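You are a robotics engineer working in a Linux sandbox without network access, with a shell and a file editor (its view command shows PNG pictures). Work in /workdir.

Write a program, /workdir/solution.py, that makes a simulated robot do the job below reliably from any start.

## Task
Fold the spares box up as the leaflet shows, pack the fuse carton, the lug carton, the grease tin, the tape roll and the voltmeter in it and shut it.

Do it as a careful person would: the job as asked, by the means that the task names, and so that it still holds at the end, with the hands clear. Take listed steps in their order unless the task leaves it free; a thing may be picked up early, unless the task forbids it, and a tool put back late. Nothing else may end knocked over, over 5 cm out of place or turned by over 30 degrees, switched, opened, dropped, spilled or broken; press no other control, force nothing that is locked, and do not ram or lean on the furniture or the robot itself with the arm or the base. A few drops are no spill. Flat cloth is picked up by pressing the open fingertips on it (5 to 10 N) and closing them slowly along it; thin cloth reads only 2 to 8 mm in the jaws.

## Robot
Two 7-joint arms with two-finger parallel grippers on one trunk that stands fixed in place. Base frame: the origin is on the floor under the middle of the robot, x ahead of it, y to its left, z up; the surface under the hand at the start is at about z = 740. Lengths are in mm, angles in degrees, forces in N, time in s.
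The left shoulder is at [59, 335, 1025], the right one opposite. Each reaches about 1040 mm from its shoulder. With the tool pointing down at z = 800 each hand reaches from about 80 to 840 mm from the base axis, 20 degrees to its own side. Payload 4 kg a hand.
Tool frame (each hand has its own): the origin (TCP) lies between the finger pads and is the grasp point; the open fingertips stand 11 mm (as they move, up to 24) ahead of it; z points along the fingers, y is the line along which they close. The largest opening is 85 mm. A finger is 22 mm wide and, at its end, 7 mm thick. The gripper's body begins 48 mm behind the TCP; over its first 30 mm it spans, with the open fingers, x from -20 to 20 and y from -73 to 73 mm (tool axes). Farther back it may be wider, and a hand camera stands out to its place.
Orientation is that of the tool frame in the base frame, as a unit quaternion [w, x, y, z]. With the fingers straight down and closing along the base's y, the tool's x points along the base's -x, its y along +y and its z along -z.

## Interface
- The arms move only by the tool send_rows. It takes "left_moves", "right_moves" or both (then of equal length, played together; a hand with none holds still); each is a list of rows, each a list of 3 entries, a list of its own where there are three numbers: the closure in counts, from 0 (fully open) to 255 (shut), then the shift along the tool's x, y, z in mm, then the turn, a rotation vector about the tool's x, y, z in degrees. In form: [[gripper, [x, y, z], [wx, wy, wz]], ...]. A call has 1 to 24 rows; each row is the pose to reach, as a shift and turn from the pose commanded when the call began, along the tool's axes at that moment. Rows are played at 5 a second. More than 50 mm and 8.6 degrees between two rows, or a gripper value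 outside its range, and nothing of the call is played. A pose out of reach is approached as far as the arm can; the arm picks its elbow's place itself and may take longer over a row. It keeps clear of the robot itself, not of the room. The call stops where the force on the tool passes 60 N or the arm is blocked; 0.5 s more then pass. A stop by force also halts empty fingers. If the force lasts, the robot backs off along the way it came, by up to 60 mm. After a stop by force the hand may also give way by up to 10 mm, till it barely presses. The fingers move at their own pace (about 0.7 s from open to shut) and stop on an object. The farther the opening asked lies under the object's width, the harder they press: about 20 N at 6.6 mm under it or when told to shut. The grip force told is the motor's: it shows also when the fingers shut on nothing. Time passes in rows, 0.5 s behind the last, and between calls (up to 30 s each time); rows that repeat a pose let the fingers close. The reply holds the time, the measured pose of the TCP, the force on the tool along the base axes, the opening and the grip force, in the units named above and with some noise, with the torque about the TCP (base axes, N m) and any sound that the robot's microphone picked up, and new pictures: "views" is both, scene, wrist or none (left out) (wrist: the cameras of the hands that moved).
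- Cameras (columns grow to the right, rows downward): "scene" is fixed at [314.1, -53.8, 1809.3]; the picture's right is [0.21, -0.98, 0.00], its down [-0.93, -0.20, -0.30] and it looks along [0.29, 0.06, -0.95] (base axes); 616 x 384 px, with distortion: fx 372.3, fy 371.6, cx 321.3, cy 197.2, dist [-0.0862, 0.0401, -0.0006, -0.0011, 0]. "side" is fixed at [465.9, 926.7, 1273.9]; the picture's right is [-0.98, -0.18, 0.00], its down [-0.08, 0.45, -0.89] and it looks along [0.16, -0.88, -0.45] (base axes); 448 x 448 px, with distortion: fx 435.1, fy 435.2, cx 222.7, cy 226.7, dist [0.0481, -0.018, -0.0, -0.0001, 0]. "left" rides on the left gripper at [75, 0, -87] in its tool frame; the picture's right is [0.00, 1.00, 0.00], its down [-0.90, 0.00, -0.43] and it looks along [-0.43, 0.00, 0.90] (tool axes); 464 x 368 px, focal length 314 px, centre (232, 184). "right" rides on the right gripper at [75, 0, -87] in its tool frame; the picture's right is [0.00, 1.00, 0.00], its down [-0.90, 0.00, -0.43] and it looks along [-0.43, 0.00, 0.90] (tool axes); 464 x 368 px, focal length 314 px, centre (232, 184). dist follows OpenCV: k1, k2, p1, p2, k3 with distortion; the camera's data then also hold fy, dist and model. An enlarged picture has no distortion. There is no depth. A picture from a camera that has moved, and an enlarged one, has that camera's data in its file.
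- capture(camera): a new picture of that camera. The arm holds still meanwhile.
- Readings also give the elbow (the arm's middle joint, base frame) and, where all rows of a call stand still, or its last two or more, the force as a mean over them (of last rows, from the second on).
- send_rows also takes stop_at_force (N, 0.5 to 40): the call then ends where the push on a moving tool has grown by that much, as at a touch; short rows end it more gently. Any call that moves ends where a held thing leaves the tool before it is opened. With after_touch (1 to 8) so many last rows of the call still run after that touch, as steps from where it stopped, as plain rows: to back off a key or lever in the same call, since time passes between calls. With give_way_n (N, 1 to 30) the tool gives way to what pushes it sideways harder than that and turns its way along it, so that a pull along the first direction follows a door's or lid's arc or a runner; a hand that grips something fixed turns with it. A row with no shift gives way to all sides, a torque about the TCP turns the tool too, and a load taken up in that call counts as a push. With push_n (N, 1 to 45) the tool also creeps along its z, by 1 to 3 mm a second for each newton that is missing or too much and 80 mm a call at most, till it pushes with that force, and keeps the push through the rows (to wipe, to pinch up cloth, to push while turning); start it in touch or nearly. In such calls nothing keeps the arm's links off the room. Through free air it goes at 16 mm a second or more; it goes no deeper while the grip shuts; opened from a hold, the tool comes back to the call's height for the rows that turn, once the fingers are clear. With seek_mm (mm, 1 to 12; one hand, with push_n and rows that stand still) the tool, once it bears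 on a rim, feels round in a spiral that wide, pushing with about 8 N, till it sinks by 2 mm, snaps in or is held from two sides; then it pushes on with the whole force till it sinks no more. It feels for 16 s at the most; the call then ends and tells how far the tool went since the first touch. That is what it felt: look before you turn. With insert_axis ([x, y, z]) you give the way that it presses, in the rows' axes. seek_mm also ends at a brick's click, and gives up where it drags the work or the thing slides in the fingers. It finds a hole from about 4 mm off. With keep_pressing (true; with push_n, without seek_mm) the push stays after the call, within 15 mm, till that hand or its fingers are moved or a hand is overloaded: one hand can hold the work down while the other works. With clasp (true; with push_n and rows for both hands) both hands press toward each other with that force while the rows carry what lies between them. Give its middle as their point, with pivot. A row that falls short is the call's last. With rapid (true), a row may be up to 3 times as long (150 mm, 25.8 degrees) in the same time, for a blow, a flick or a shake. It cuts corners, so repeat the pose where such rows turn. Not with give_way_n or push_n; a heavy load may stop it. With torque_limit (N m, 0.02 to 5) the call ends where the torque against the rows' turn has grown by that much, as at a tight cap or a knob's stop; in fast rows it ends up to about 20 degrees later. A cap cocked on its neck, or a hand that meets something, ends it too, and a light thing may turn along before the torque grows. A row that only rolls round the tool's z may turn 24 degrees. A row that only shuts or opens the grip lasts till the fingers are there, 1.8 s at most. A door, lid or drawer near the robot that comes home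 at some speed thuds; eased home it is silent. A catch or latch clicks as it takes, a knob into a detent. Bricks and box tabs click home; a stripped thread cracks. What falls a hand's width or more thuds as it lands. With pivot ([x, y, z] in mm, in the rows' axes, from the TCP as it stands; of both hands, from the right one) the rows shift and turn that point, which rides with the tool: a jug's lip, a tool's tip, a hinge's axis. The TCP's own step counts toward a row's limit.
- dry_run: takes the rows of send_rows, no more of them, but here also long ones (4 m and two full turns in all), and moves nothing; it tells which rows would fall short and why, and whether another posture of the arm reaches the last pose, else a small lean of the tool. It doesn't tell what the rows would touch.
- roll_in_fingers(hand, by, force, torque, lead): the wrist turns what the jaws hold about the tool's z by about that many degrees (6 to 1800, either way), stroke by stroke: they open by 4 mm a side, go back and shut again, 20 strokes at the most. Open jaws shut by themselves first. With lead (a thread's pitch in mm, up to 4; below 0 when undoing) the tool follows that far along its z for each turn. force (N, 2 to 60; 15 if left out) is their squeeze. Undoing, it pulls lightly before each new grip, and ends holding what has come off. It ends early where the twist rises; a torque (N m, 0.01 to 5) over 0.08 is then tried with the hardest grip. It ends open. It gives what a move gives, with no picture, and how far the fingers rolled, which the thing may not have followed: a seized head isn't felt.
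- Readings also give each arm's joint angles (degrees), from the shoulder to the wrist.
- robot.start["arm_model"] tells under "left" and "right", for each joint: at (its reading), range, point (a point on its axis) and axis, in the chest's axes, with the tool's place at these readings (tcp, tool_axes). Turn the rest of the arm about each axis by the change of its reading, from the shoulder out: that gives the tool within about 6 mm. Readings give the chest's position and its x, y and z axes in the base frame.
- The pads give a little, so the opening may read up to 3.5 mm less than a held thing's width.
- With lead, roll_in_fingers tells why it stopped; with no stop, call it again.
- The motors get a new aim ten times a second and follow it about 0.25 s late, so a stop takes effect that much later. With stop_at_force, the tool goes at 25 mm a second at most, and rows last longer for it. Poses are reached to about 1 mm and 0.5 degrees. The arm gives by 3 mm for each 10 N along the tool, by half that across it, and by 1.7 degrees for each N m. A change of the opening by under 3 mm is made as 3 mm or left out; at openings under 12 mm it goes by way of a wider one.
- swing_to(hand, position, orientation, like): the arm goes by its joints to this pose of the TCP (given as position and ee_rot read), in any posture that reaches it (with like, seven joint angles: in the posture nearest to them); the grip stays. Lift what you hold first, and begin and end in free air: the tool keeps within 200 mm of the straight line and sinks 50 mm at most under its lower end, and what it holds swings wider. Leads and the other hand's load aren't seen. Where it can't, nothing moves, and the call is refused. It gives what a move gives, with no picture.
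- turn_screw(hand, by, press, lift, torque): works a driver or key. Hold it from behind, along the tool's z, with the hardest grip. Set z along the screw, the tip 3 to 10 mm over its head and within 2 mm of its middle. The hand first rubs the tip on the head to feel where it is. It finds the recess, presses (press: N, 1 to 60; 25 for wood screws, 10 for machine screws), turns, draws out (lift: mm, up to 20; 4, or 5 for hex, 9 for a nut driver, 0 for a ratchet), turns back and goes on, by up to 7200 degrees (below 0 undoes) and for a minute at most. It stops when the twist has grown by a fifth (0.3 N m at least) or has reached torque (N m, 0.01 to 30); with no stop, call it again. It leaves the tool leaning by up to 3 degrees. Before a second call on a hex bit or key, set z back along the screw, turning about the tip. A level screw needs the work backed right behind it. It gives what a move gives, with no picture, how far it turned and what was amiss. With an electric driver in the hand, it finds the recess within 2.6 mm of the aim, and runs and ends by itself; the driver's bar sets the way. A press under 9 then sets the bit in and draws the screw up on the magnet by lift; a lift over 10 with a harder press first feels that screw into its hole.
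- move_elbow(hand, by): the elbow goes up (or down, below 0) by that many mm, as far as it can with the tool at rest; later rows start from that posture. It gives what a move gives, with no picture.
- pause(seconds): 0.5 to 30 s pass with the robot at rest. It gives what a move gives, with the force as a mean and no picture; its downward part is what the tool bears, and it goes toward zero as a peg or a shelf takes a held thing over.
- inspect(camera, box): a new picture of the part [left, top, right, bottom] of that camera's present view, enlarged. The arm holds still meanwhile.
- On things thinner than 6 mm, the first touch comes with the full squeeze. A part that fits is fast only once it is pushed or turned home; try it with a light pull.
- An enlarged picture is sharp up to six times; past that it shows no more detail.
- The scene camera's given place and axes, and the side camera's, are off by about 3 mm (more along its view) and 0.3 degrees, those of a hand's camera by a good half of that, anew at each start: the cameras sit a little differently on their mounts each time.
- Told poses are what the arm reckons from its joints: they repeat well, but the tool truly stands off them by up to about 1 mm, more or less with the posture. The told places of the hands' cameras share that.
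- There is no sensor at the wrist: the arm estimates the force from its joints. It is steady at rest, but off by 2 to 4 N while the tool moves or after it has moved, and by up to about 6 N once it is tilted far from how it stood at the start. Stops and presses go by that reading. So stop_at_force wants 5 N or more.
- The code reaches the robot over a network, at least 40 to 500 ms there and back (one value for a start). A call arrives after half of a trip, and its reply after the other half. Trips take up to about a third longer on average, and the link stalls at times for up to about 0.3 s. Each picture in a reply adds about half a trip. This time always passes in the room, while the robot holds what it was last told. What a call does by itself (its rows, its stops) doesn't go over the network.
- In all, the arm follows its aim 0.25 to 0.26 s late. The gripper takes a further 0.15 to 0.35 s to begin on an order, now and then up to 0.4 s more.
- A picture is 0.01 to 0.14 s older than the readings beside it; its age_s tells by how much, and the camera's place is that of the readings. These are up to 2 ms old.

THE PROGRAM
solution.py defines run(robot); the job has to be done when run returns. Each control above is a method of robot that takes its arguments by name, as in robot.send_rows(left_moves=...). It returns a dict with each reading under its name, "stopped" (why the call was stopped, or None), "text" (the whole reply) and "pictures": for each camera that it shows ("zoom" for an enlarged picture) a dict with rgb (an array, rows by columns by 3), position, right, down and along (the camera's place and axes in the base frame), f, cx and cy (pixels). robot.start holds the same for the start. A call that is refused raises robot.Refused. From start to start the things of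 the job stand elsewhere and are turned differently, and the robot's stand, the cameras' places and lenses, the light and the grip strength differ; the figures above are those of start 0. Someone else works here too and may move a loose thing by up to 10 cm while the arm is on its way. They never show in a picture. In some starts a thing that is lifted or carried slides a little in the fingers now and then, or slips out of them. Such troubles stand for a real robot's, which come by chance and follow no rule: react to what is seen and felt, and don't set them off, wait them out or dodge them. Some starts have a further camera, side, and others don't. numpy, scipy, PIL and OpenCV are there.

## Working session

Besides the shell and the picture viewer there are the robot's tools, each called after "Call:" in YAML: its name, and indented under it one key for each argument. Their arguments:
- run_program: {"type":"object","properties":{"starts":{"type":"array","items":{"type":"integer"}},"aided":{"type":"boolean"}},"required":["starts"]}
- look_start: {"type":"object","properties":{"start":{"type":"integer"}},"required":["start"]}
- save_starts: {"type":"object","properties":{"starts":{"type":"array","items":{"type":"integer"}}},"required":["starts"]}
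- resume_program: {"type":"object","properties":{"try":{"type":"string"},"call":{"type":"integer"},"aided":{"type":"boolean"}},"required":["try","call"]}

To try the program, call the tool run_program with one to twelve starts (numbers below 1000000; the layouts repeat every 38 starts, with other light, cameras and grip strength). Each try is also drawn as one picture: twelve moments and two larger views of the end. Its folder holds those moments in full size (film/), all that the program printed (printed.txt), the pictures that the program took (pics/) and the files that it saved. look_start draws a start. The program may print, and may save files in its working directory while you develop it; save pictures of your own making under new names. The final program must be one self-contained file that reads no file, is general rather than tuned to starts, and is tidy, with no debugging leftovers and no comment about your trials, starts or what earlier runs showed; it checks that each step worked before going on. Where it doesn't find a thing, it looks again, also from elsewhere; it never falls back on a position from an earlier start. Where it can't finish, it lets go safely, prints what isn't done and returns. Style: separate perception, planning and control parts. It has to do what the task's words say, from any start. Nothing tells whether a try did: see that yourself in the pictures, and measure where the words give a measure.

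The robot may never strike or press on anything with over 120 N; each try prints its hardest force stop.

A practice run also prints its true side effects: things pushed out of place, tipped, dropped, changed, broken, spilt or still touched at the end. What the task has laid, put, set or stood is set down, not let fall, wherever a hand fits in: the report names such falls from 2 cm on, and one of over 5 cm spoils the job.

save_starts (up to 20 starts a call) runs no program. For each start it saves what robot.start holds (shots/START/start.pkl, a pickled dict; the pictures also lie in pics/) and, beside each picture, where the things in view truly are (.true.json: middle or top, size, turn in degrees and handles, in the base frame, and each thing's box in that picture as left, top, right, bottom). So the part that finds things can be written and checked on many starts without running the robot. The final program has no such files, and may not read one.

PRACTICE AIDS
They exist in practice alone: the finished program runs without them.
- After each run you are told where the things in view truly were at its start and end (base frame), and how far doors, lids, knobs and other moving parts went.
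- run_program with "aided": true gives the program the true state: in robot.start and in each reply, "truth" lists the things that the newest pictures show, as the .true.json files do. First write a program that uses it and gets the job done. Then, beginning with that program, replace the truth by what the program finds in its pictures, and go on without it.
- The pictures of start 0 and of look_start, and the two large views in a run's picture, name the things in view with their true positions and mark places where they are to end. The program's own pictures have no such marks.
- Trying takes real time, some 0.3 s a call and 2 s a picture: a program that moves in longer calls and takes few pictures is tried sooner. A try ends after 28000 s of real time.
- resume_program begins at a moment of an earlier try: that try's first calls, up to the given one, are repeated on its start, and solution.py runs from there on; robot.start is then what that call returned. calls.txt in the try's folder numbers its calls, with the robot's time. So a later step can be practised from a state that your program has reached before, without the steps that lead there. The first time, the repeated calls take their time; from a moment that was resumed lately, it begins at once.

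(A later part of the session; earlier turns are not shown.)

```bash
cd /workdir; cat d3/poses.py d3/plan.py d3/ctrl.py
```

```text
# ======================================================================== planning: hand poses


def hand(s, heading, side=0, toward=0):
    """The turn of a hand that leans to its own side and toward the robot, with its camera at that heading."""
    x = vec(-sin(s * heading), cos(heading), 0)
    return rotation(Y * s * side) @ rotation(X * toward) @ np.column_stack([x, np.cross(x, UP), -UP])


def lean_and_heading(s, R):
    axis = np.cross(R[:, 2], UP)
    size = max(np.linalg.norm(axis), 1e-9)
    lean = axis / size * np.degrees(np.arctan2(size, -R[2, 2]))
    x = rotation(-lean) @ R[:, 0]
    return lean, wrap(s * np.degrees(np.arctan2(-x[0], x[1])) - 40) + 40


def placed(point, R, tool_point=TIP, grip=SHUT):
    return Pose(point - R @ np.asarray(tool_point, float), R, grip)


def touching(point, normal, R):
    """The shut fingers touch a plane at a point, from the side that its normal points to."""
    depth = -(TIP_CORNERS @ R.T) @ normal
    weight = np.exp((depth - depth.max()) / 1.5)
    contact = weight @ TIP_CORNERS / weight.sum()
    return placed(point + (depth.max() + (R @ contact) @ normal) * normal, R, contact)


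def jaw(point, R, toward, opening):
    """The open hand with the end of one pad at a point: that of the finger on the side `toward`."""
    side = np.sign(R[:, 1] @ toward)
    return placed(point, R, [0, side * max(opening, 10) / 2, tip_depth(opening)], closure(opening))


def grounded(pose, height):
    """The shut hand shifted up or down till its lowest corner is at that height."""
    return pose.shifted(0, 0, height - pose.at(TIP_CORNERS)[:, 2].min())


def pressing(point, R, depth=13):
    """Poses that set the shut fingers on a point; the arm's give turns the depth into a steady push."""
    touch = touching(point, UP, R)
    return [touch.shifted(0, 0, z) for z in (12, 2, -depth / 2, -depth)]


class Crease:
    """A crease through a point; its panel lies along `flat` at 0 degrees and along `raised` at 90."""

    def __init__(self, point, flat, raised=UP):
        self.point, self.flat, self.raised = vec(*point), flat, raised

    def outward(self, angle):
        return sin(angle) * self.flat - cos(angle) * self.raised

    def at(self, angle, radius, gap=0.0):
        """A point on the panel's outer face, or that far off it."""
        along = cos(angle) * self.flat + sin(angle) * self.raised
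        return self.point + radius * along + (CARD / 2 + gap) * self.outward(angle)

    def push(self, angle, radius, R, gap=0.0):
        return touching(self.at(angle, radius, gap), self.outward(angle), R)


def transit(s, here, there, height):
    """A way up, round and across to a place over `there`, with the fingertips at least that high.

    The hand rolls the way that its last joint allows. Between leans of different directions
    it stands upright, which keeps the wrist from flipping over.
    """
    here, there = (pose.shifted(0, 0, max(0, height - pose.at(TIP)[2])) for pose in (here, there))
    (lean, first), (new_lean, last) = lean_and_heading(s, here.R), lean_and_heading(s, there.R)
    way = [here]
    if abs(last - first) > 15:
        way += [Pose(here.p, rotation(lean) @ hand(s, h), there.grip) for h in span(first, last, 92)[1:]]
    sizes = np.linalg.norm(lean), np.linalg.norm(new_lean)
    if min(sizes) > 15 and lean @ new_lean < 0.5 * sizes[0] * sizes[1]:
        way.append(Pose((here.p + there.p) / 2, hand(s, last), there.grip))
    return way + [there]


# ======================================================================== planning: the table

WORK = on_table(0, 0, SQUARE)   # the base frame with the directions of a box that lies square
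SHOULDER = {LEFT: vec(60, 335, 1025), RIGHT: vec(60, -335, 1025)}
WRIST = vec(0, 0, -310)         # the wrist's middle in the tool's frame
REACH = 705                     # the farthest that the wrist should go from its shoulder

HOLDS = [vec(-147.3, 55, 0), vec(147.3, 55, 0), vec(0, -170.3, 0), vec(0, 295.7, 0)]    # where the blank is held
BLANK = [strip(148, -131, 125), strip(104, -174, 296), strip(135, 125, 252), strip(178, 42, 68), strip(13, -201, 326)]
FINGER_ROOM = BLANK + [strip(215, -20, 20), strip(180, 130, 205), strip(75, -205, 0)]
HAND_ROOM = BLANK + [strip(212, 0, 170), strip(170, 0, 200)]


def distance(rectangles, spot, points):
    """From each of the points to the nearest of the rectangles, which are given in the spot's own frame."""
    local = on_table(*spot).inverse().at(points)[..., :2]
    nearest = np.inf
    for corners in rectangles:
        beyond = np.maximum(np.min(corners, axis=0) - local, local - np.max(corners, axis=0))
        nearest = np.minimum(nearest, np.linalg.norm(np.maximum(beyond, 0), axis=-1) + np.minimum(beyond.max(axis=-1), 0))
    return nearest


def rim_points(rectangles, spot):
    corners = np.array(rectangles, float)
    points = np.concatenate([corners + t * (np.roll(corners, 1, axis=1) - corners) for t in np.arange(0, 1, 0.125)])
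    return on_table(*spot).at(np.pad(points.reshape(-1, 2), ((0, 0), (0, 1))))


def footprint(name):
    spare = SPARES[name]
    shrink = 0.88 if spare.round else 1
    return [strip(shrink * spare.length / 2, -shrink * spare.width / 2, shrink * spare.width / 2)]


def from_stand(stand, points):
    """Distance from the stand, whose spot is the right end of its front edge, with x along that edge."""
    return distance([[(0, 0), (STAND[0], -STAND[1])]], stand, points) if stand else np.full(np.shape(points)[:-1], np.inf)


def between(first, last, t):
    """The blank part of the way from one spot to another, turning about its middle."""
    a, b = (on_table(*spot).at(MIDDLE) for spot in (first, last))
    yaw = first.yaw + t * wrap(last.yaw - first.yaw)
    x, y, _ = a + t * (b - a) - rotation(UP * yaw) @ MIDDLE
    return Spot(x, y, yaw)


def sweep(route):
    """The spots that the blank passes along a route."""
    spots = []
    for a, b in zip(route, route[1:]):
        length = np.hypot(b.x - a.x, b.y - a.y) + 4 * abs(wrap(b.yaw - a.yaw))
        spots += [between(a, b, t) for t in span(0, 1, 40 / max(length, 40))]
    return spots


def room_left(route, points):
    """How far the points stay from the blank on its route, and from the fingers' room at its end."""
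    gaps = [distance(BLANK, spot, points) for spot in sweep(route)]
    return np.min(gaps + [distance(FINGER_ROOM, route[-1], points)], axis=0)


def in_the_way(route, spares):
    names = list(spares)
    points = np.array([rim_points(footprint(name), spares[name]) for name in names])
    return [name for name, gap in zip(names, room_left(route, points).min(axis=1)) if gap < 8]


def plan_route(blank, spares, stand):
    """Where the blank is to be folded, and its way there: clear of the stand and, if it can be, of the spares."""
    def squeeze(shape, spot, margin):
        return max(0, margin - from_stand(stand, rim_points(shape, spot)).min())

    def cost(route):
        goal = route[-1]
        margin = min(15, from_stand(stand, rim_points(BLANK, blank)).min())
        return (squeeze(HAND_ROOM, goal, 15) + max(squeeze(BLANK, spot, margin) for spot in sweep(route))
                + 4 * len(in_the_way(route, spares)) + 3 * len(route) + 0.01 * np.hypot(goal.x - blank.x, goal.y - blank.y)
                + ((goal.y + 60) / 45) ** 2 + ((goal.x - 495) / 12) ** 2)
    goals = [Spot(x, y, SQUARE) for x in (485, 495, 505) for y in range(-170, -29, 10)]
    goals = sorted(goals, key=lambda goal: cost([blank, goal]))[:3]
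    routes = [[blank, goal] for goal in goals]
    for goal, t, dx, dy in itertools.product(goals[:1], (0, 0.5, 1), (-80, -40, 0, 40), (-100, -50, 0, 50)):
        via = between(blank, goal, 0.5)
        via = between(via, Spot(via.x, via.y, blank.yaw + t * wrap(goal.yaw - blank.yaw)), 1)
        routes.append([blank, Spot(via.x + dx, via.y + dy, via.yaw), goal])
    return min(routes, key=cost)


def parking(name, spares, stand, route, limit=720):
    """The nearest free spot for a spare, no nearer to the table's front edge than things are known to lie."""
    spot = spares[name]
    front = min([other.x for other in spares.values()] + [route[0].x - 30])
    grid = np.array([(x, y, TABLE) for x in np.arange(front, limit, 10) for y in np.arange(-480, 441, 10)])
    room = [room_left(route, grid) - 55, from_stand(stand, grid) - 85]
    room += [np.hypot(grid[:, 0] - other.x, grid[:, 1] - other.y) - 110 for key, other in spares.items() if key != name]
    cost = np.hypot(grid[:, 0] - spot.x, grid[:, 1] - spot.y) - 20 * np.minimum(0, room).sum(axis=0)
    return Spot(*grid[cost.argmin(), :2], spot.yaw)


def stretch(s, pose):
    return np.linalg.norm(pose.at(WRIST) - SHOULDER[s])


def in_reach(s, pose):
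    """The pose, leaned about the fingertips toward its shoulder as far as the reach asks."""
    axis = np.cross(UP, SHOULDER[s] - pose.p)
    for lean in range(0, 40, 2):
        leaned = hinged(pose.at(TIP), axis / np.linalg.norm(axis), lean) * pose
        if stretch(s, leaned) < REACH:
            break
    return leaned


def upright(s, x, y, height, jaws):
    """The upright hand with the jaws along that direction of the base frame."""
    return placed(vec(x, y, TABLE + height), rotation(UP * jaws) @ np.column_stack([Y, X, -UP]))


def finger_room(name, jaws, spares, stand):
    """The gap between the open fingers round a spare and whatever lies near it."""
    spot, reach = spares[name], SPARES[name].length / 2 + 21
    points = rim_points([strip(reach, -12, 12)], Spot(spot.x, spot.y, jaws))
    gaps = [distance(footprint(key), other, points).min() for key, other in spares.items() if key != name]
    return min(gaps + [from_stand(stand, points).min() - 10, 25])


def plan_grasp(name, spares, stand, goal, present):
    """The hand and the jaws' directions at the spare and at its goal; `present` has the hands' poses."""
    spare, spot = SPARES[name], spares[name]
    options = []
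    for s, first, last in itertools.product(NAME, range(0, 360, 15 if spare.round else 180), (0, 180)):
        pick, place = spot.yaw + spare.jaws + first, goal.yaw + spare.jaws + last
        poses = upright(s, spot.x, spot.y, 100, pick), upright(s, goal.x, goal.y, 100, place)
        headings = [lean_and_heading(s, WORK.R.T @ pose.R)[1] for pose in (present[s], *poses)]
        camera = from_stand(stand, poses[0].at(95 * X))
        cost = (max(stretch(s, pose) for pose in poses) + 0.5 * stretch(s, poses[0])
                + 0.1 * np.abs(np.diff(headings)).sum() + 5 * sum(max(0, abs(h - 30) - 110) for h in headings[1:])
                - 5 * finger_room(name, pick, spares, stand) + 5 * max(0, 10 - camera))
        options.append((cost, s, pick, place))
    return min(options)[1:]


# ======================================================================== control

GRIP_ROWS = 7       # rows that the fingers may need to follow an order


class Blocked(Exception):
    """A move ended early: something was in the way, or a pose was out of reach."""


class Arms:
    """Moves the hands through poses of the base frame and keeps track of what they were last told."""

    def __init__(self, robot):
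        self.robot, self.reply, self.clicks = robot, robot.start, 0
        self.aim = {s: self.measured(s).gripping(closure(min(85, self.opening(s)))) for s in NAME}

    def measured(self, s):
        w, x, y, z = self.reply[NAME[s] + '_ee_rot']
        return Pose(self.reply[NAME[s] + '_position'], Rotation.from_quat([x, y, z, w]).as_matrix())

    def force(self, s):
        return vec(*self.reply[NAME[s] + '_contact_force'])

    def opening(self, s):
        return self.reply[NAME[s] + '_opening']

    def joints(self, s):
        return vec(*self.reply[NAME[s] + '_joint angles'])

    def call(self, control, **arguments):
        self.reply = getattr(self.robot, control)(**arguments)
        self.clicks += sum(line.count('click') for line in self.reply['text'].split('\n') if 'heard' in line)

    def wait(self, seconds):
        self.call('pause', seconds=seconds)

    def picture(self, camera):
        return self.robot.capture(camera=camera)['pictures'][camera]

    def rows(self, s, way, step=48):
        """The way cut into rows that are short enough."""
        rows, a = [], self.aim[s]
        for b in way:
            turn, shift = rotvec(a.R.T @ b.R), b.p - a.p
            only_rolls = np.linalg.norm(shift) < 0.01 and np.hypot(*turn[:2]) < 0.01
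            count = max(np.linalg.norm(shift) / step, np.linalg.norm(turn) / (23 if only_rolls else 8.4))
            count = max(1, int(np.ceil(count - 1e-6)))
            grip = a.grip if b.grip is None else b.grip
            rows += [Pose(a.p + shift * k, a.R @ rotation(turn * k), grip) for k in np.arange(1, count + 1) / count]
            a = rows[-1]
        return rows

    def move(self, ways, step=48):
        """Play a way for one hand, or for each at the same time."""
        rows = {s: self.rows(s, way, step) for s, way in ways.items()}
        for _ in range(12):
            count = max(map(len, rows.values()))
            rows = {s: r + [r[-1]] * (count - len(r)) for s, r in rows.items()}
            aims = dict(self.aim)
            played = self.send({s: r[:24] for s, r in rows.items()})
            if played == count:
                return
            rest = {s: rows[s][played:] if s in rows else [aims[s]] for s in NAME
                    if s in rows or self.reply['stopped']}
            rows = {s: self.rows(s, way, step) for s, way in rest.items()}
        raise Blocked('the move keeps being stopped')

    def send(self, rows):
        """Play one call; returns how many of its rows are done."""
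        moves = {}
        for s, poses in rows.items():
            steps = [self.aim[s].inverse() * pose for pose in poses]
            moves[NAME[s] + '_moves'] = [[q.grip, q.p.tolist(), rotvec(q.R).tolist()] for q in steps]
        self.call('send_rows', **moves)
        played, stopped = len(poses), self.reply['stopped']
        if stopped:
            row = re.search(r'row (\d+)', stopped)
            played = int(row.group(1)) - 1 if row else 0
        for s in NAME:
            told = rows[s][min(played, len(poses) - 1)] if s in rows else self.aim[s]
            short = NAME[s] + ' hand out of reach' in self.reply['text']
            self.aim[s] = self.measured(s).gripping(told.grip) if stopped or short else told
        if stopped and 'left the tool' not in stopped:
            raise Blocked(stopped.split(';')[0])
        if 'out of reach' in self.reply['text']:
            raise Blocked('a pose is out of reach')
        return played

    def swing(self, s, pose, like):
        """Take up the pose, in free air, in the posture nearest to those joint angles."""
        x, y, z, w = Rotation.from_matrix(pose.R).as_quat()
        try:
            self.call('swing_to', hand=NAME[s], position=pose.p.tolist(), orientation=[w, x, y, z], like=list(like))
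        except self.robot.Refused:
            return
        self.aim[s] = self.measured(s).gripping(self.aim[s].grip) if self.reply['stopped'] else pose
```

```bash
cd /workdir; cat d3/fold.py
```

```text
# ======================================================================== control: the folds


class Hands:
    """Both hands, moved in the frame of something that lies on the table."""

    def __init__(self, arms, frame):
        self.arms, self.frame = arms, frame

    def aim(self, s):
        return self.frame.inverse() * self.arms.aim[s]

    def go(self, ways, step=48):
        self.arms.move({s: [self.frame * pose for pose in way] for s, way in ways.items()}, step)

    def reach(self, ways, height=90):
        """Like go, with a free way to over each hand's first pose before it."""
        self.go({s: self.free_way(s, way[0], height) + way for s, way in ways.items()})

    def free_way(self, s, pose, height):
        """A transit that lasts long enough for the fingers to take their new opening."""
        way = transit(s, self.aim(s), pose, height)
        if way[0].grip == pose.grip:
            return way
        lift, whole = (len(self.arms.rows(s, [self.frame * step for step in part])) for part in (way[:1], way))
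        return way + way[-1:] * (GRIP_ROWS + lift - whole)


def holding(s, x, lean=45):
    return pressing(vec(x, 0, CARD), hand(s, INWARD, lean))


def scooping(s, point, lean=35):
    """The part-open hand with its lower finger as a wedge under a side."""
    return jaw(point, hand(s, AWAY, lean), s * X, 40)


def tilt_by_edge(hands):
    """Raise the flat blank by friction on its right edge; that starts the crease of the left side."""
    def at(angle, reach=242):
        point = vec(reach * cos(angle) - SIDE, 30, reach * sin(angle) - 0.5)
        return placed(point, hand(RIGHT, INWARD), TIP + 11 * X)
    clear = at(0, 260)
    hands.reach({LEFT: holding(LEFT, -SIDE), RIGHT: [clear.shifted(0, 0, 20), clear.shifted(0, 0, 8)]})
    creep = [at(0, reach) for reach in span(257, 242, 3.75)] + [at(angle) for angle in (0, 0.5, 1, 1.5, 2, 3, 4)]
    hands.go({RIGHT: creep + [at(angle) for angle in span(5.5, 42, 2.2)] + [at(42)] * 5
              + [at(angle) for angle in span(39, 0.5, 3.5)] + [at(0.5, 267)]})


def tilt_by_side(hands, s):
    """Raise the blank by its started side; that starts the crease of the other."""
    far = Crease((-s * SIDE, 0, 4), s * X)
    hands.reach({-s: holding(-s, -s * SIDE), s: [scooping(s, vec(s * 160, 0, z)) for z in (20, 4)]})
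    angles = [*span(3, 45, 4), *[45] * 6, *span(41, 3, 5)]
    hands.go({s: [scooping(s, vec(s * x, 0, 4)) for x in (146, 135)]
              + [scooping(s, far.at(angle, 230, -CARD / 2)) for angle in angles]
              + [scooping(s, vec(s * x, 0, 4)) for x in (137, 160)]})


def fold_side(hands, s):
    """Fold a started side far over and hold it there, so that it springs back to upright."""
    side = Crease((s * SIDE, 0, CARD / 2), s * X)

    def at(angle):
        return scooping(s, side.at(angle, 35), np.interp(angle, [125, 160], [35, 22]))
    hands.reach({-s: holding(-s, 0), s: [scooping(s, vec(s * 160, 0, z)) for z in (20, 4)]})
    hands.go({s: [scooping(s, vec(s * x, 0, 4)) for x in (148, 137)] + [at(angle) for angle in span(15, 160, 10)]})
    hands.arms.wait(3.5)
    hands.go({s: [at(angle) for angle in span(148, 80, 14)] + [at(80).shifted(s * 20, 0, 5)]})


def fold_ear(hands, s, end):
    """Fold in the front (end = -1) or the back ear of a raised side."""
    ear, R = Crease((s * (SIDE + 1), end * 70.6, 14), end * Y, -s * X), hand(s, AWAY)
    radius = 42 - 2 * end
    ways = {s: [ear.push(-30, radius, R, 10)]}
    hold = holding(-s, -s * 5, 40)
    if np.linalg.norm(hands.aim(-s).p - hold[-1].p) > 3:
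        ways[-s] = hold
    hands.reach(ways, 80)
    hands.go({s: [ear.push(angle, radius, R) for angle in span(-20, 158, 14)]})
    hands.arms.wait(3.5)
    hands.go({s: [ear.push(angle, radius, R) for angle in span(143, 80, 21)] + [ear.push(80, radius, R, 6)]})


ROLLER, HOLDER = RIGHT, LEFT    # the hand that rolls the front wall and the one that holds the box meanwhile
ROLL_X = HOLDER * 62            # where the wall is rolled


def front_hand(toward):
    """The turn of the hand at the front wall; it leans clear of its own shoulder and of the other arm."""
    return hand(ROLLER, INWARD, 17.5 - toward, toward)


def holding_side(lift=0, grip=SHUT, height=10):
    """The pinch on a side, with the box rolled by that angle about the foot of the other side."""
    point = vec(HOLDER * (2 * SIDE * cos(lift) - SIDE), 32, height + 2 * SIDE * sin(lift))
    return placed(point, hand(HOLDER, AWAY, 0, -18), grip=grip)


def take_side(hands, front_way):
    over = holding_side(grip=closure(50))
    hands.reach({ROLLER: front_way, HOLDER: [over.shifted(HOLDER * 3, 0, 35), over.shifted(HOLDER, 0, 0)]})
    hands.go({HOLDER: [holding_side()]})


def roll_front_wall(hands):
    """Raise the front wall and crease its top and inner part over the ears. The side stays pinched."""
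    ready = touching(vec(ROLL_X, -194, CARD), UP, front_hand(35))
    take_side(hands, [ready])
    lowering = [holding_side(lift) for lift in (12, 8, 4, 1)] + [holding_side(height=z) for z in (3, -4)]
    hands.go({HOLDER: [holding_side(lift) for lift in (2, 5, 9, 12, 12, 12)] + lowering,
              ROLLER: [ready.shifted(0, y, 0) for y in (0, 0, 0, 0, 6, 12, 17, 22, 27, 32, 32, 32)]})
    wall = Crease((ROLL_X, -END, CARD / 2), -Y)
    top = Crease((ROLL_X, -END, RIM - CARD / 2), -Y)
    inner = Crease((ROLL_X, -67.4, RIM - CARD / 2), -Y)
    hands.go({ROLLER: [wall.push(angle, 80, front_hand(35)) for angle in span(16, 90, 9)]
              + [top.push(90 + angle, 42, front_hand(35 - 35 * angle / 90)) for angle in span(0, 90, 12)]
              + [inner.push(180 + angle, 35, front_hand(0)) for angle in span(0, 54, 6)]})
    hands.arms.wait(2)
    hands.go({ROLLER: [inner.push(angle, 35, front_hand(0)) for angle in (210, 180)]
              + [placed(vec(ROLL_X, y, z), front_hand(lean)) for y, z, lean in ((-50, 75, 5), (-80, 90, 12), (-110, 95, 20))]})


def squeeze_front_wall(hands):
    """Catch the rolled wall in the jaws and squeeze it together, so that the tabs come over the slots."""
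    def at(y, z, lean, opening=42):
        return jaw(vec(ROLL_X, y, z + abs(2.5 - lean / 7)), front_hand(lean), -Y, opening)
    catch = [at(y, z, 25) for y, z in ((-140, 80), (-135, 60), (-125, 45), (-110, 42), (-95, 42), (-84, 42), (-76, 41))]
    sink = [at(-75.3, z, lean) for z, lean in ((36, 22), (31, 18), (27, 14), (23, 10), (18, 6), (13, 3), (9, 0), (6, 0))]
    hands.go({ROLLER: catch + sink})
    squeeze = [at(-75.5, z, 0, opening) for opening, z in ((36, 6), (30, 6), (24, 7), (18, 8), (12, 8), (0, 8))]
    hands.go({ROLLER: [pose for pose in squeeze for _ in range(4)]})
    thickness = hands.arms.opening(ROLLER)
    hands.go({ROLLER: [squeeze[-1].gripping(closure(45))], HOLDER: [holding_side(grip=closure(40))]})
    return thickness


def press_tabs(hands):
    """Press on the wall's top, so that the tabs click into their slots."""
    hands.reach({ROLLER: [touching(vec(0, -70, z), UP, front_hand(0)) for z in (56, 48, 42, 36, 36, 60)]}, 75)


FRONT, BACK = LEFT, RIGHT       # the hands at the front wall and at the lid, while the lid is worked on


def fold_flap(hands):
    """Raise the back wall by the lid's flap, then pinch the flap and fold it in."""
    hold = placed(vec(FRONT * 30, -70.7, 12), hand(FRONT, INWARD))
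    x = BACK * 40

    def pitched(angle):
        return hinged(vec(0, -END - CARD / 2, 0), X, angle)

    def hook(pitch, back, opening):
        edge = (pitched(pitch) * folded({'back wall': back})['back wall']).at([x, 295.7, 0])
        return jaw(edge - 24 * UP, hand(BACK, OUTWARD, 28), Y, opening)

    def pinch(back, lid, flap, grip=SHUT):
        point = folded({'back wall': back, 'lid': lid, 'lid flap': flap})['lid flap'].at([x, FLAP_CREASE + 15, CARD / 2])
        return placed(point, rotation(X * (back + lid + flap - 90)) @ hand(BACK, OUTWARD, 28), grip=grip)
    hands.reach({FRONT: [hold.shifted(0, 0, z).gripping(closure(40)) for z in (45, 0)],
                 BACK: [hook(40, 0, 80).shifted(0, 32, 12)]})
    hands.go({FRONT: [hold]})
    hands.go({FRONT: [pitched(angle) * hold for angle in span(0, 40, 8)]})
    path = [(40 * (1 - t), 75 * t) for t in span(0, 1, 0.1)] + [(0, 83), (0, 91), (0, 99)]
    openings = np.linspace(80, 30, len(path))
    hands.go({BACK: [hook(40, 0, 80).shifted(0, 8, 0)] + [hook(*step, w) for step, w in zip(path, openings)],
              FRONT: [pitched(pitch) * hold for pitch, _ in path[:1] + path]})
    hands.go({BACK: [pinch(88, 12, 0)] * 4})
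    hands.go({BACK: [pinch(88 - 83 * t, 12 - 12 * t, 108 * t) for t in span(0, 1, 0.08)]})
    hands.arms.wait(2)
    hands.go({BACK: [pinch(5 + 15 * t, 0, 108 - 38 * t) for t in span(0.2, 1, 0.2)]})
    hands.go({BACK: [pinch(20, 0, 70, closure(70))], FRONT: [hold.gripping(closure(40))]})
    hands.go({BACK: [pinch(20, 0, 70, closure(70)).shifted(BACK * 50, -20, 80)], FRONT: [hands.aim(FRONT).shifted(0, 0, 70)]})


def fold_wing(hands, s, back):
    """Lay a finger under a wing of the hovering lid, press the lid flat and fold the wing far over."""
    R = hand(s, INWARD, 35, 25)

    def at(angle, gap=0):
        y = np.interp(angle, [45, 120], [185, 208])
        return Crease((s * WING_CREASE, y, CARD / 2), s * X).push(angle, 27, R, gap)

    def on_lid(angle):
        point = folded({'back wall': angle})['lid'].at([-s * 12, 200, CARD])
        return touching(point, UP, hand(-s, INWARD, 40, 15))
    under = grounded(at(33), 1.5)
    hands.reach({s: [under.shifted(s * 25, 0, 0), under], -s: [on_lid(back + 15)]}, 110)
    hands.go({-s: [on_lid(angle) for angle in span(back + 5, 1, 7)] + [on_lid(0).shifted(0, 0, z) for z in (-6, -13)]})
    hands.go({s: [at(angle) for angle in span(45, 175, 13)]})
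    hands.arms.wait(3.5)
    back_off = [at(angle) for angle in span(160, 80, 20)] + [at(80, 15), at(80, 15).shifted(s * 10, 0, 20)]
    hands.go({s: back_off, -s: [hands.aim(-s)] * (len(back_off) - 1) + [on_lid(angle) for angle in (-2, 1, 5, 10, 16, 25)]})


def lid_frame(back, lid):
    return folded({'back wall': back, 'lid': lid})['lid']


def lower_lid(hands, back):
    """With the front wall held down, push the back wall up and the lid over, till its wings are in the box."""
    R = hand(BACK, INWARD, 50)
    flank = np.vstack([TIP_CORNERS] + [TIP_CORNERS[[0, 3, 4, 7]] - depth * UP for depth in range(1, 32)])

    def push(back, lid):
        frame = lid_frame(back, lid)
        point = frame.at([BACK * 76, LID_CREASE + np.interp(back + lid, [15, 90], [105, 90]), 0])
        pose, normal = placed(point, R), frame.R[:, 2]
        points = pose.at(flank)
        return pose.shifted(-normal * ((points[np.abs(points[:, 0]) < 98.5] - point) @ normal).max())
    under = grounded(push(back, 0), 2)
    hold = pressing(vec(BACK * 10, -71, RIM), hand(FRONT, AWAY, 0, 38), 16)
    hands.reach({BACK: [under.shifted(BACK * 50, 0, 0), under], FRONT: hold}, 110)
    hands.go({BACK: [push(angle, 0) for angle in span(back, 90, 8)] + [push(90, angle) for angle in span(6, 58, 6)]})
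    hands.go({FRONT: [hold[1], hold[1].shifted(0, -30, 30), hold[1].shifted(0, -65, 65)]})


def fork(lid, along, gap=0, lean=38, opening=39):
    """The open hand astride the flap's crease: one fingertip on the lid, the other in front of the flap."""
    point = lid_frame(90, lid).at([0, FLAP_CREASE + along, -gap])
    return jaw(point, hand(FRONT, INWARD, 0, lean - 90 + lid), Y, opening)


def tuck_flap(hands):
    """Take the lid over, back the box from behind, turn the flap in behind the front wall and press the lid shut."""
    stop = touching(vec(0, END + CARD / 2, 22), Y, hand(BACK, AWAY, 25))
    hands.reach({FRONT: [fork(56, -13, 25, 48), fork(58, -13, 10, 46), fork(62, -13, 0, 42), fork(66, -13)]}, 130)
    here = hands.aim(BACK)
    hands.go({BACK: [here.shifted(0, 8, 15), here.shifted(0, 70, 20)]})
    hands.reach({BACK: [stop.shifted(0, 14, 45), stop.shifted(0, 10, 0), stop]}, 100)
    hands.go({FRONT: [fork(66, along) for along in span(-18, -42, 5)] + [fork(lid, -42) for lid in (69, 72, 75, 78, 80)]})
    let_go = [fork(80, -42, 0, 38 - 28 * t, 39 + 36 * t) for t in span(0.2, 1, 0.2)]
    hands.go({FRONT: let_go + [fork(lid, -42, 0, 90 - lid, 75) for lid in (83, 86, 89, 91, 93)]})
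    hands.arms.wait(2.5)
    hands.go({FRONT: [hands.aim(FRONT).shifted(0, 0, z) for z in (10, 60)],
              BACK: [stop, stop.shifted(0, 12, 0), stop.shifted(0, 15, 70)]})
```

```bash
cd /workdir; cat d3/job.py d3/dbg.py d3/trueeyes.py d3/mock.py d3/mk.py; cat tmp/show.py tmp/t4.py
```

```text
# ======================================================================== control: sliding and carrying

POSTURE = vec(-9, 21, 0, 75, -25, 88, 101)      # joint angles for the survey pose with the elbow up
HOVER = 95                                      # height of the fingertips while a spare is looked at or carried
GRASP = 6                                       # height of the fingertips over the foot of a held spare


def survey_pose(s):
    return placed(vec(s * 250, 520, 340), hand(s, INWARD, 25), grip=OPEN)


def take_posture(arms):
    """Bring both hands high over the table, cameras inward, elbows up and wrists the right way round."""
    hands, ways = Hands(arms, WORK), {}
    for s in NAME:
        here = hands.aim(s)
        here = here.shifted(0, 0, max(0, 240 - here.at(TIP)[2]))
        lean, heading = lean_and_heading(s, here.R)
        roll = min((INWARD - heading + k for k in (-360, 0, 360)), key=lambda roll: abs(arms.joints(s)[6] + roll - POSTURE[6]))
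        ways[s] = [Pose(here.p, rotation(lean) @ hand(s, heading + part), OPEN) for part in span(0, roll, 92)] + [survey_pose(s)]
    hands.go(ways)
    for s in NAME:
        if np.abs(arms.joints(s) - POSTURE).max() > 25:
            arms.swing(s, arms.aim[s], POSTURE)


def slide_blank(arms, first, last):
    """Hold the blank lightly between two fingers, by opposite edges, and slide it."""
    turn = wrap(last.yaw - first.yaw)
    quarter = rotation(UP * 90 * round((SQUARE - first.yaw - turn / 2) / 90))
    length = np.hypot(last.x - first.x, last.y - first.y) + 2 * abs(turn)

    def at(s, t, gap, height=0.2):
        frame, outward = on_table(*between(first, last, t)), s * quarter @ X
        edge = max(HOLDS, key=lambda point: point @ outward)
        R = frame.R.T @ in_reach(s, frame * placed(edge, quarter @ hand(s, INWARD))).R
        return WORK.inverse() * frame * grounded(touching(edge + gap * outward, outward, R), height)
    hands = Hands(arms, WORK)
    hands.reach({s: [at(s, 0, 9, height) for height in (30, 8)] for s in NAME}, 60)
    hands.go({s: [at(s, 0, gap) for gap in (9, 4, 0, -2.5)] + [at(s, t, -2.5) for t in span(0, 1, 15 / max(30, length))]
              + [at(s, 1, -2.5), at(s, 1, 3), at(s, 1, 9), at(s, 1, 9, 30)] for s in NAME})


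def over(s, spot, jaws, height, opening):
    """The hand over a spot, with its fingertips at that height and its jaws along that direction."""
    pose = upright(s, spot.x, spot.y, height + tip_depth(opening) - TIP[2], jaws)
    return WORK.inverse() * in_reach(s, pose).gripping(closure(opening))


# ======================================================================== the job


class Unfinished(Exception):
    """The job can't be carried on."""


class Job:
    def __init__(self, robot):
        self.arms = Arms(robot)
        self.eyes = Eyes(self.arms)

    @property
    def hands(self):
        return Hands(self.arms, on_table(*self.eyes.box))

    def angle(self, crease):
        return self.eyes.angles.get(crease, 0)

    def survey(self):
        Hands(self.arms, WORK).reach({s: [survey_pose(s)] for s in NAME}, 100)
        self.eyes.survey()

    def overlook(self, expected, y=60):
        """Look down on the box from both sides, and measure its place and these creases."""
        self.hands.reach({s: [placed(vec(s * 100, y, 190), hand(s, INWARD, 38))] for s in NAME}, 110)
        self.eyes.look_at_box(expected)

    # ---------------------------------------------------------------- making room

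    def place_blank(self):
        eyes = self.eyes
        route = plan_route(eyes.box, eyes.spares, eyes.stand)[1:]
        note('route', eyes.box, route, eyes.stand)
        for _ in range(14):
            here, goal = eyes.box, route[0]
            blockers = in_the_way([here] + route, eyes.spares)
            turn = abs(wrap(goal.yaw - here.yaw))
            if blockers:
                name = blockers[0]
                self.carry(name, parking(name, eyes.spares, eyes.stand, [here] + route))
            elif np.hypot(goal.x - here.x, goal.y - here.y) > 15 or turn > 5:
                slide_blank(self.arms, here, between(here, goal, 1 / np.ceil(max(turn, 1) / 45)))
            elif len(route) > 1:
                route.pop(0)
                continue
            else:
                return
            self.survey()
        raise Unfinished('the blank could not be brought into place')

    def carry(self, name, goal, floor=0):
        eyes, arms, hands = self.eyes, self.arms, Hands(self.arms, WORK)
        spare = SPARES[name]
        s, pick, place = plan_grasp(name, eyes.spares, eyes.stand, goal, arms.aim)
        width = spare.width if spare.jaws else spare.length
        spot = eyes.spares[name]
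        note('carry', name, NAME[s], spot, pick, goal, place)
        hands.reach({s: [over(s, spot, pick, HOVER, width + 14)], -s: [survey_pose(-s).shifted(-s * 50, 0, -100)]}, HOVER)
        eyes.look_at_spare(s, name)
        if not spare.round:
            pick += wrap(eyes.spares[name].yaw - spot.yaw, 180)
        spot = eyes.spares[name]
        hands.go({s: [over(s, spot, pick, z, width + 14) for z in (45, 22, GRASP, GRASP)]})
        hands.go({s: [hands.aim(s).gripping(closure(width - 9))]})
        note('opening', arms.opening(s), width)
        hands.go({s: [hands.aim(s).shifted(0, 0, z) for z in (15, 45, HOVER - GRASP)]})
        eyes.look_at_spare(s, name)
        hands.reach({s: [over(s, goal, place, 75, width).gripping(closure(width - 9))]}, HOVER - 10)
        eyes.look_at_spare(s, name)
        hands.go({s: [over(s, goal, place, floor + z, width).gripping(closure(width - 9)) for z in (45, 22, 12, GRASP - 1, GRASP - 1)]})
        hands.go({s: [hands.aim(s).gripping(closure(width + 7))]})
        hands.go({s: [hands.aim(s).shifted(0, 0, z) for z in (20, 55, HOVER)]})
        eyes.look_at_spare(s, name)

    # ---------------------------------------------------------------- folding

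    def fold_sides(self):
        sides = {s: NAME[s] + ' side' for s in NAME}
        for _ in range(7):
            started = [s for s in NAME if self.angle(sides[s]) >= 8]
            left = [s for s in NAME if self.angle(sides[s]) < 70]
            if not left:
                return
            if not started:
                tilt_by_edge(self.hands)
            elif len(started) == 1:
                tilt_by_side(self.hands, started[0])
            else:
                for s in left:
                    fold_side(self.hands, s)
            self.overlook({})
        raise Unfinished('the sides are not folded up')

    def fold_ears(self):
        for s in NAME:
            for _ in range(3):
                left = [end for end, word in ((-1, 'front'), (1, 'back')) if self.angle(f'{NAME[s]} {word} ear') < 65]
                if not left:
                    break
                for end in left:
                    fold_ear(self.hands, s, end)
                self.overlook({})

    def lock_front_wall(self):
        roll_front_wall(self.hands)
        note('thickness', squeeze_front_wall(self.hands))
        press_tabs(self.hands)
        note('clicks', self.arms.clicks)
        self.overlook({})

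    def fold_lid(self):
        fold_flap(self.hands)
        self.overlook({}, 130)
        for s in NAME:
            fold_wing(self.hands, s, self.angle('back wall'))
            self.overlook({}, 130)

    def pack(self):
        for name, spare in SPARES.items():
            box = self.eyes.box
            self.carry(name, Spot(*on_table(*box).at([*spare.place, 0])[:2], box.yaw + spare.yaw), CARD)
        self.overlook({})

    def shut(self):
        lower_lid(self.hands, self.angle('back wall'))
        self.eyes.look_at_box({})
        tuck_flap(self.hands)
        self.overlook({})

    def run(self):
        self.eyes.survey()
        take_posture(self.arms)
        self.eyes.survey()
        for step in (self.place_blank, self.fold_sides, self.fold_ears, self.lock_front_wall, self.fold_lid, self.pack, self.shut):
            note('STEP', step.__name__)
            step()


def run(robot):
    try:
        Job(robot).run()
    except (Blocked, Unfinished) as reason:
        print('Not finished:', reason)

import pickle, time
np.set_printoptions(precision=1, suppress=True, linewidth=200)
D = dict(n=0, truth={}, looks=0, log=open('log.txt', 'w'), t0=time.time(), aims={})
def note(*a):
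    line = ' '.join(re.sub(r'np\.float64\(([^)]*)\)', r'\1', re.sub(r'(\d\.\d)\d+', r'\1', str(x))) for x in a)
    print(line, file=D['log'], flush=True)
def ang(T):
    return ' '.join(f"{''.join(w[0] for w in t['name'][11:].split())}={t['now']:.0f}" for t in T if 'now' in t and abs(t['now']) > 1.4) + ''.join(f" B{t['centre'][0]:.0f},{t['centre'][1]:.0f},{t['centre'][2]:.0f}/{t['yaw']:.0f}/{t['tilt']}" for t in T if t['name'] == 'spares box')
def remember(r):
    for t in r.get('truth') or []: D['truth'][t['name']] = t
_call, _picture, _send = Arms.call, Arms.picture, Arms.send
def _logged(arms, control, **kw):
    _call(arms, control, **kw); r = arms.reply; D['n'] += 1; remember(r)
    t = D['truth'].get('spares box'); B = on_table(*t['centre'][:2], t['yaw']) if t else D.get('frame', Pose([0, 0, 740], np.eye(3)))
    out = f"#{D['n']} {r['time_s']:.0f}s {control[:5]}"
    for s in NAME:
        m = B.inverse() * arms.measured(s); F = B.R.T @ arms.force(s)
        out += f" {NAME[s][0].upper()}({','.join(f'{v:.0f}' for v in m.at([0,0,23.6]))}) F({','.join(f'{v:.0f}' for v in F)})" + (f" op{arms.opening(s):.0f}" if 1 < arms.opening(s) < 84 else '') + ' j' + ','.join(f'{v:.0f}' for v in arms.joints(s)[[2, 4, 5, 6]])
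    extra = [l[:170] for l in r['text'].split('\n') if l and not l.startswith(('left_', 'right_', 'time_s', 'chest', 'left joints', 'right joints', 'stopped in', 'stops so', 'all rows', 'played', 'done', 'truth'))]
    line = ' '.join([out, ang(r.get('truth') or []), (r['stopped'] or '')[:140], *extra])
    print(line, file=D['log'], flush=True)
    if r['stopped'] or 'out of reach' in r['text']: print(line)
def _shot(arms, camera):
    r = arms.robot.capture(camera=camera); D['n'] += 1; remember(r); D['last'] = r
    return r['pictures'][camera]
Arms.call, Arms.picture = _logged, _shot

class Eyes:
    def __init__(self, arms):
        self.arms, self.box, self.angles, self.spares, self.stand = arms, None, {}, {}, None
        remember(arms.robot.start)

    def look(self, kind, cameras, **more):
        pictures = {c: self.arms.picture(c) for c in cameras}
        T = D['truth']; t = T['spares box']
        prior = dict(box=self.box and tuple(self.box), angles=dict(self.angles), spares={k: tuple(v) for k, v in self.spares.items()})
        self.box = Spot(*t['centre'][:2], t['yaw'])
        self.angles = {k[11:]: t['now'] for k, t in T.items() if 'now' in t}
        self.spares = {k: Spot(*T[k]['centre'][:2], T[k]['yaw']) for k in SPARES if k in T}
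        if 'leaflet' in T:
            t = T['leaflet']; self.stand = Spot(*on_table(*t['centre'][:2], t['yaw']).at([210, -96.5, 0])[:2], t['yaw'] + 180)
        D['looks'] += 1
        a = self.arms
        pickle.dump(dict(kind=kind, pictures=pictures, truth=dict(T), prior=prior, call=D['n'], hands={s: (a.measured(s).p, a.measured(s).R, a.opening(s)) for s in NAME}, **more), open(f"look{D['looks']:02d}.pkl", 'wb'))
        note(f"look{D['looks']} #{D['n']} {a.reply['time_s']:.0f}s/{time.time() - D['t0']:.0f}", kind, *([ang(T.values())] if 'name' not in more else [more['name'], T[more['name']]['centre'], T[more['name']]['yaw'], T[more['name']]['tilt'], a.opening(more['s'])]))

    def survey(self):
        if self.box is None:
            return self.look('start', ['scene'])
        self.look('survey', ['left', 'right', 'scene'])

    def look_at_box(self, expected):
        self.look('box', ['left', 'right', 'scene'])

    def look_at_spare(self, s, name):
        self.look('spare', [NAME[s]], s=s, name=name)
"""Kinematic stand-in for the robot: differential IK, no contacts."""
import numpy as np, pickle
from scipy.spatial.transform import Rotation as Rot
def rodr(a, t):
    x, y, z = a; c, s = np.cos(t), np.sin(t); C = 1 - c
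    return np.array([[c + x * x * C, x * y * C - z * s, x * z * C + y * s], [y * x * C + z * s, c + y * y * C, y * z * C - x * s], [z * x * C - y * s, z * y * C + x * s, c + z * z * C]])
class Chain:
    def __init__(s, start, hand):
        m = start['arm_model'][hand]
        s.at = np.array(m['at']); s.P = np.array(m['point']) + start['chest position']; s.A = np.array([a / np.linalg.norm(a) for a in np.array(m['axis'])])
        s.tcp = np.array(m['tcp']) + start['chest position']; s.T = np.array(m['tool_axes']).T
        s.lo, s.hi = np.array(m['range']).T
    def fk(s, q):
        R = np.eye(3); t = np.zeros(3); P = np.empty((7, 3)); A = np.empty((7, 3)); d = np.radians(q - s.at)
        for j in range(7):
            P[j] = R @ s.P[j] + t; A[j] = R @ s.A[j]
            R = R @ rodr(s.A[j], d[j]); t = P[j] - R @ s.P[j]
        return R @ s.tcp + t, R @ s.T, P, A
    def step(s, q, p, R, iters=4):
        for i in range(iters):
            p1, R1, P, A = s.fk(q)
            e = np.r_[(p - p1) / 300, Rot.from_matrix(R @ R1.T).as_rotvec()]
            if np.abs(e).max() < 1e-4: break
            J = np.vstack([np.cross(A, p1 - P).T / 300, A.T])
            dq = J.T @ np.linalg.solve(J @ J.T + 1e-4 * np.eye(6), e)
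            dq *= min(1, 0.3 / max(1e-9, np.abs(dq).max()))
            q = np.clip(q + np.degrees(dq), s.lo, s.hi)
        return q
class Refused(Exception): pass
class Mock:
    Refused = Refused
    def __init__(s, n=4, q=None):
        s.start = pickle.load(open(f'/workdir/shots/{n}/start.pkl', 'rb'))
        s.c = {h: Chain(s.start, h) for h in ('left', 'right')}
        s.q = {h: np.array(s.start[h + '_joint angles'], float) for h in s.c}
        if q: s.q.update(q)
        s.cmd = {h: s.c[h].fk(s.q[h])[:2] for h in s.c}; s.g = {h: 0 for h in s.c}; s.t = 0; s.trace = []
        s.start = {**s.start, **s.reply()}
    def reply(s, text=''):
        r = dict(time_s=s.t, stopped=None, text=text, pictures={})
        for h in s.c:
            p, R, P, A = s.c[h].fk(s.q[h]); x, y, z, w = Rot.from_matrix(R).as_quat()
            r.update({h + '_position': p.tolist(), h + '_ee_rot': [w, x, y, z], h + '_contact_force': [0, 0, 0], h + '_opening': 85 - s.g[h] / 3, h + '_joint angles': s.q[h].tolist(), h + '_elbow': P[3].tolist(), h + '_finger_force': 0})
        return r
    def send_rows(s, left_moves=None, right_moves=None, **kw):
        rows = {h: m for h, m in (('left', left_moves), ('right', right_moves)) if m}
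        n = len(next(iter(rows.values()))); assert n <= 24 and all(len(m) == n for m in rows.values())
        base = dict(s.cmd); text = ''; k = 3 if kw.get('rapid') else 1
        for i in range(n):
            for h, m in rows.items():
                g, d, w = m[i]; p0, R0 = base[h]; pa, Ra = s.cmd[h]
                p, R = p0 + R0 @ d, R0 @ Rot.from_rotvec(np.radians(w)).as_matrix()
                v = Rot.from_matrix(Ra.T @ R).as_rotvec()
                roll = np.hypot(v[0], v[1]) < 1e-3 and np.linalg.norm(p - pa) < 0.1
                assert np.linalg.norm(p - pa) <= 50 * k and np.degrees(np.linalg.norm(v)) <= max(24 if roll else 0, 8.6 * k), (h, i, p - pa, np.degrees(v))
                for t in ((0.5, 1) if k == 1 else np.arange(1, 7) / 6):
                    s.q[h] = s.c[h].step(s.q[h], pa + (p - pa) * t, Ra @ Rot.from_rotvec(v * t).as_matrix())
                s.cmd[h] = p, R; s.g[h] = g
                p1, R1, _, _ = s.c[h].fk(s.q[h])
                if np.linalg.norm(p1 - p) > 2 or Rot.from_matrix(R1.T @ R).magnitude() > 0.02: text = f'{h} row {i} out of reach {s.q[h].round()}'
            s.t += 0.2
            s.trace.append((s.t, {h: (s.q[h].copy(), s.cmd[h], s.g[h]) for h in s.c}))
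        s.t += 0.9
        return s.reply(text)
    def pause(s, seconds): s.t += seconds + 0.3; return s.reply()
    def swing_to(s, hand, position, orientation, like):
        w, x, y, z = orientation; R = Rot.from_quat([x, y, z, w]).as_matrix()
        s.q[hand] = s.c[hand].step(np.array(like, float), np.array(position), R, 50); s.cmd[hand] = np.array(position), R; s.t += 6
        return s.reply()
def body(c, q):
    """points along forearm, wrist and hand"""
    p, R, P, A = c.fk(q); W = p + R @ [0, 0, -310]; F = p + R @ [0, 0, -100]; t = np.linspace(0, 1, 14)[:, None]
    return np.vstack([P[3] + t * (W - P[3]), W + t * (F - W), P[1] + t * (P[3] - P[1])])
def gap(m, d):
    a, b = (body(m.c[h], d[h][0]) for h in ('left', 'right'))
    D = np.linalg.norm(a[:, None] - b[None], axis=-1); return D.min(), np.unravel_index(D.argmin(), D.shape)
import sys, ast
src = ''.join(open('/workdir/d3/' + a + '.py').read() for a in sys.argv[1:])
ast.parse(src); open('/workdir/solution.py', 'w').write(src)
import sys,pickle,cv2,numpy as np,glob
def sheet(ims,W=1400):
    rows,cur=[],[]
    for i in ims:
        if cur and sum(a.shape[1] for a in cur)+i.shape[1]>W: rows.append(cur); cur=[]
        cur.append(i)
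    rows.append(cur); out=[]
    for r in rows:
        H=max(a.shape[0] for a in r); out.append(np.hstack([np.pad(a,((0,H-a.shape[0]),(0,0),(0,0))) for a in r]))
    w=max(r.shape[1] for r in out)
    return np.vstack([np.pad(r,((0,0),(0,w-r.shape[1]),(0,0))) for r in out])
if __name__=='__main__':
    ims=[]
    for a in sys.argv[1:]:
        run,st,n,*c=a.split(':')
        d=pickle.load(open(f'/workdir/runs/{int(run):03d}_start{st}/look{int(n):02d}.pkl','rb'))
        for k,p in d['pictures'].items():
            if (k[0] in c[0]) if c else k!='scene':
                im=np.ascontiguousarray(p['rgb'][:,:,::-1]); cv2.putText(im,f'{st}:{n} {k}',(4,16),0,0.5,(0,255,255),1); ims.append(im)
    cv2.imwrite('/workdir/tmp/a.png',sheet(ims))
import sys,json,glob,time,os; sys.path.insert(0,'/workdir/d3')
from mock import *
src=open('/workdir/solution.py').read(); os.makedirs('/tmp/m',exist_ok=True); os.chdir('/tmp/m')
T={}
for f in glob.glob(f'/workdir/shots/24/pics/*.true.json'):
    for t in json.load(open(f))['things']: T[t['name']]=t
m=Mock(24); m.start['truth']=list(T.values())
m.capture=lambda camera: dict(pictures={camera:0},truth=list(T.values()),text='',stopped=None)
exec(src); run(m)
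```

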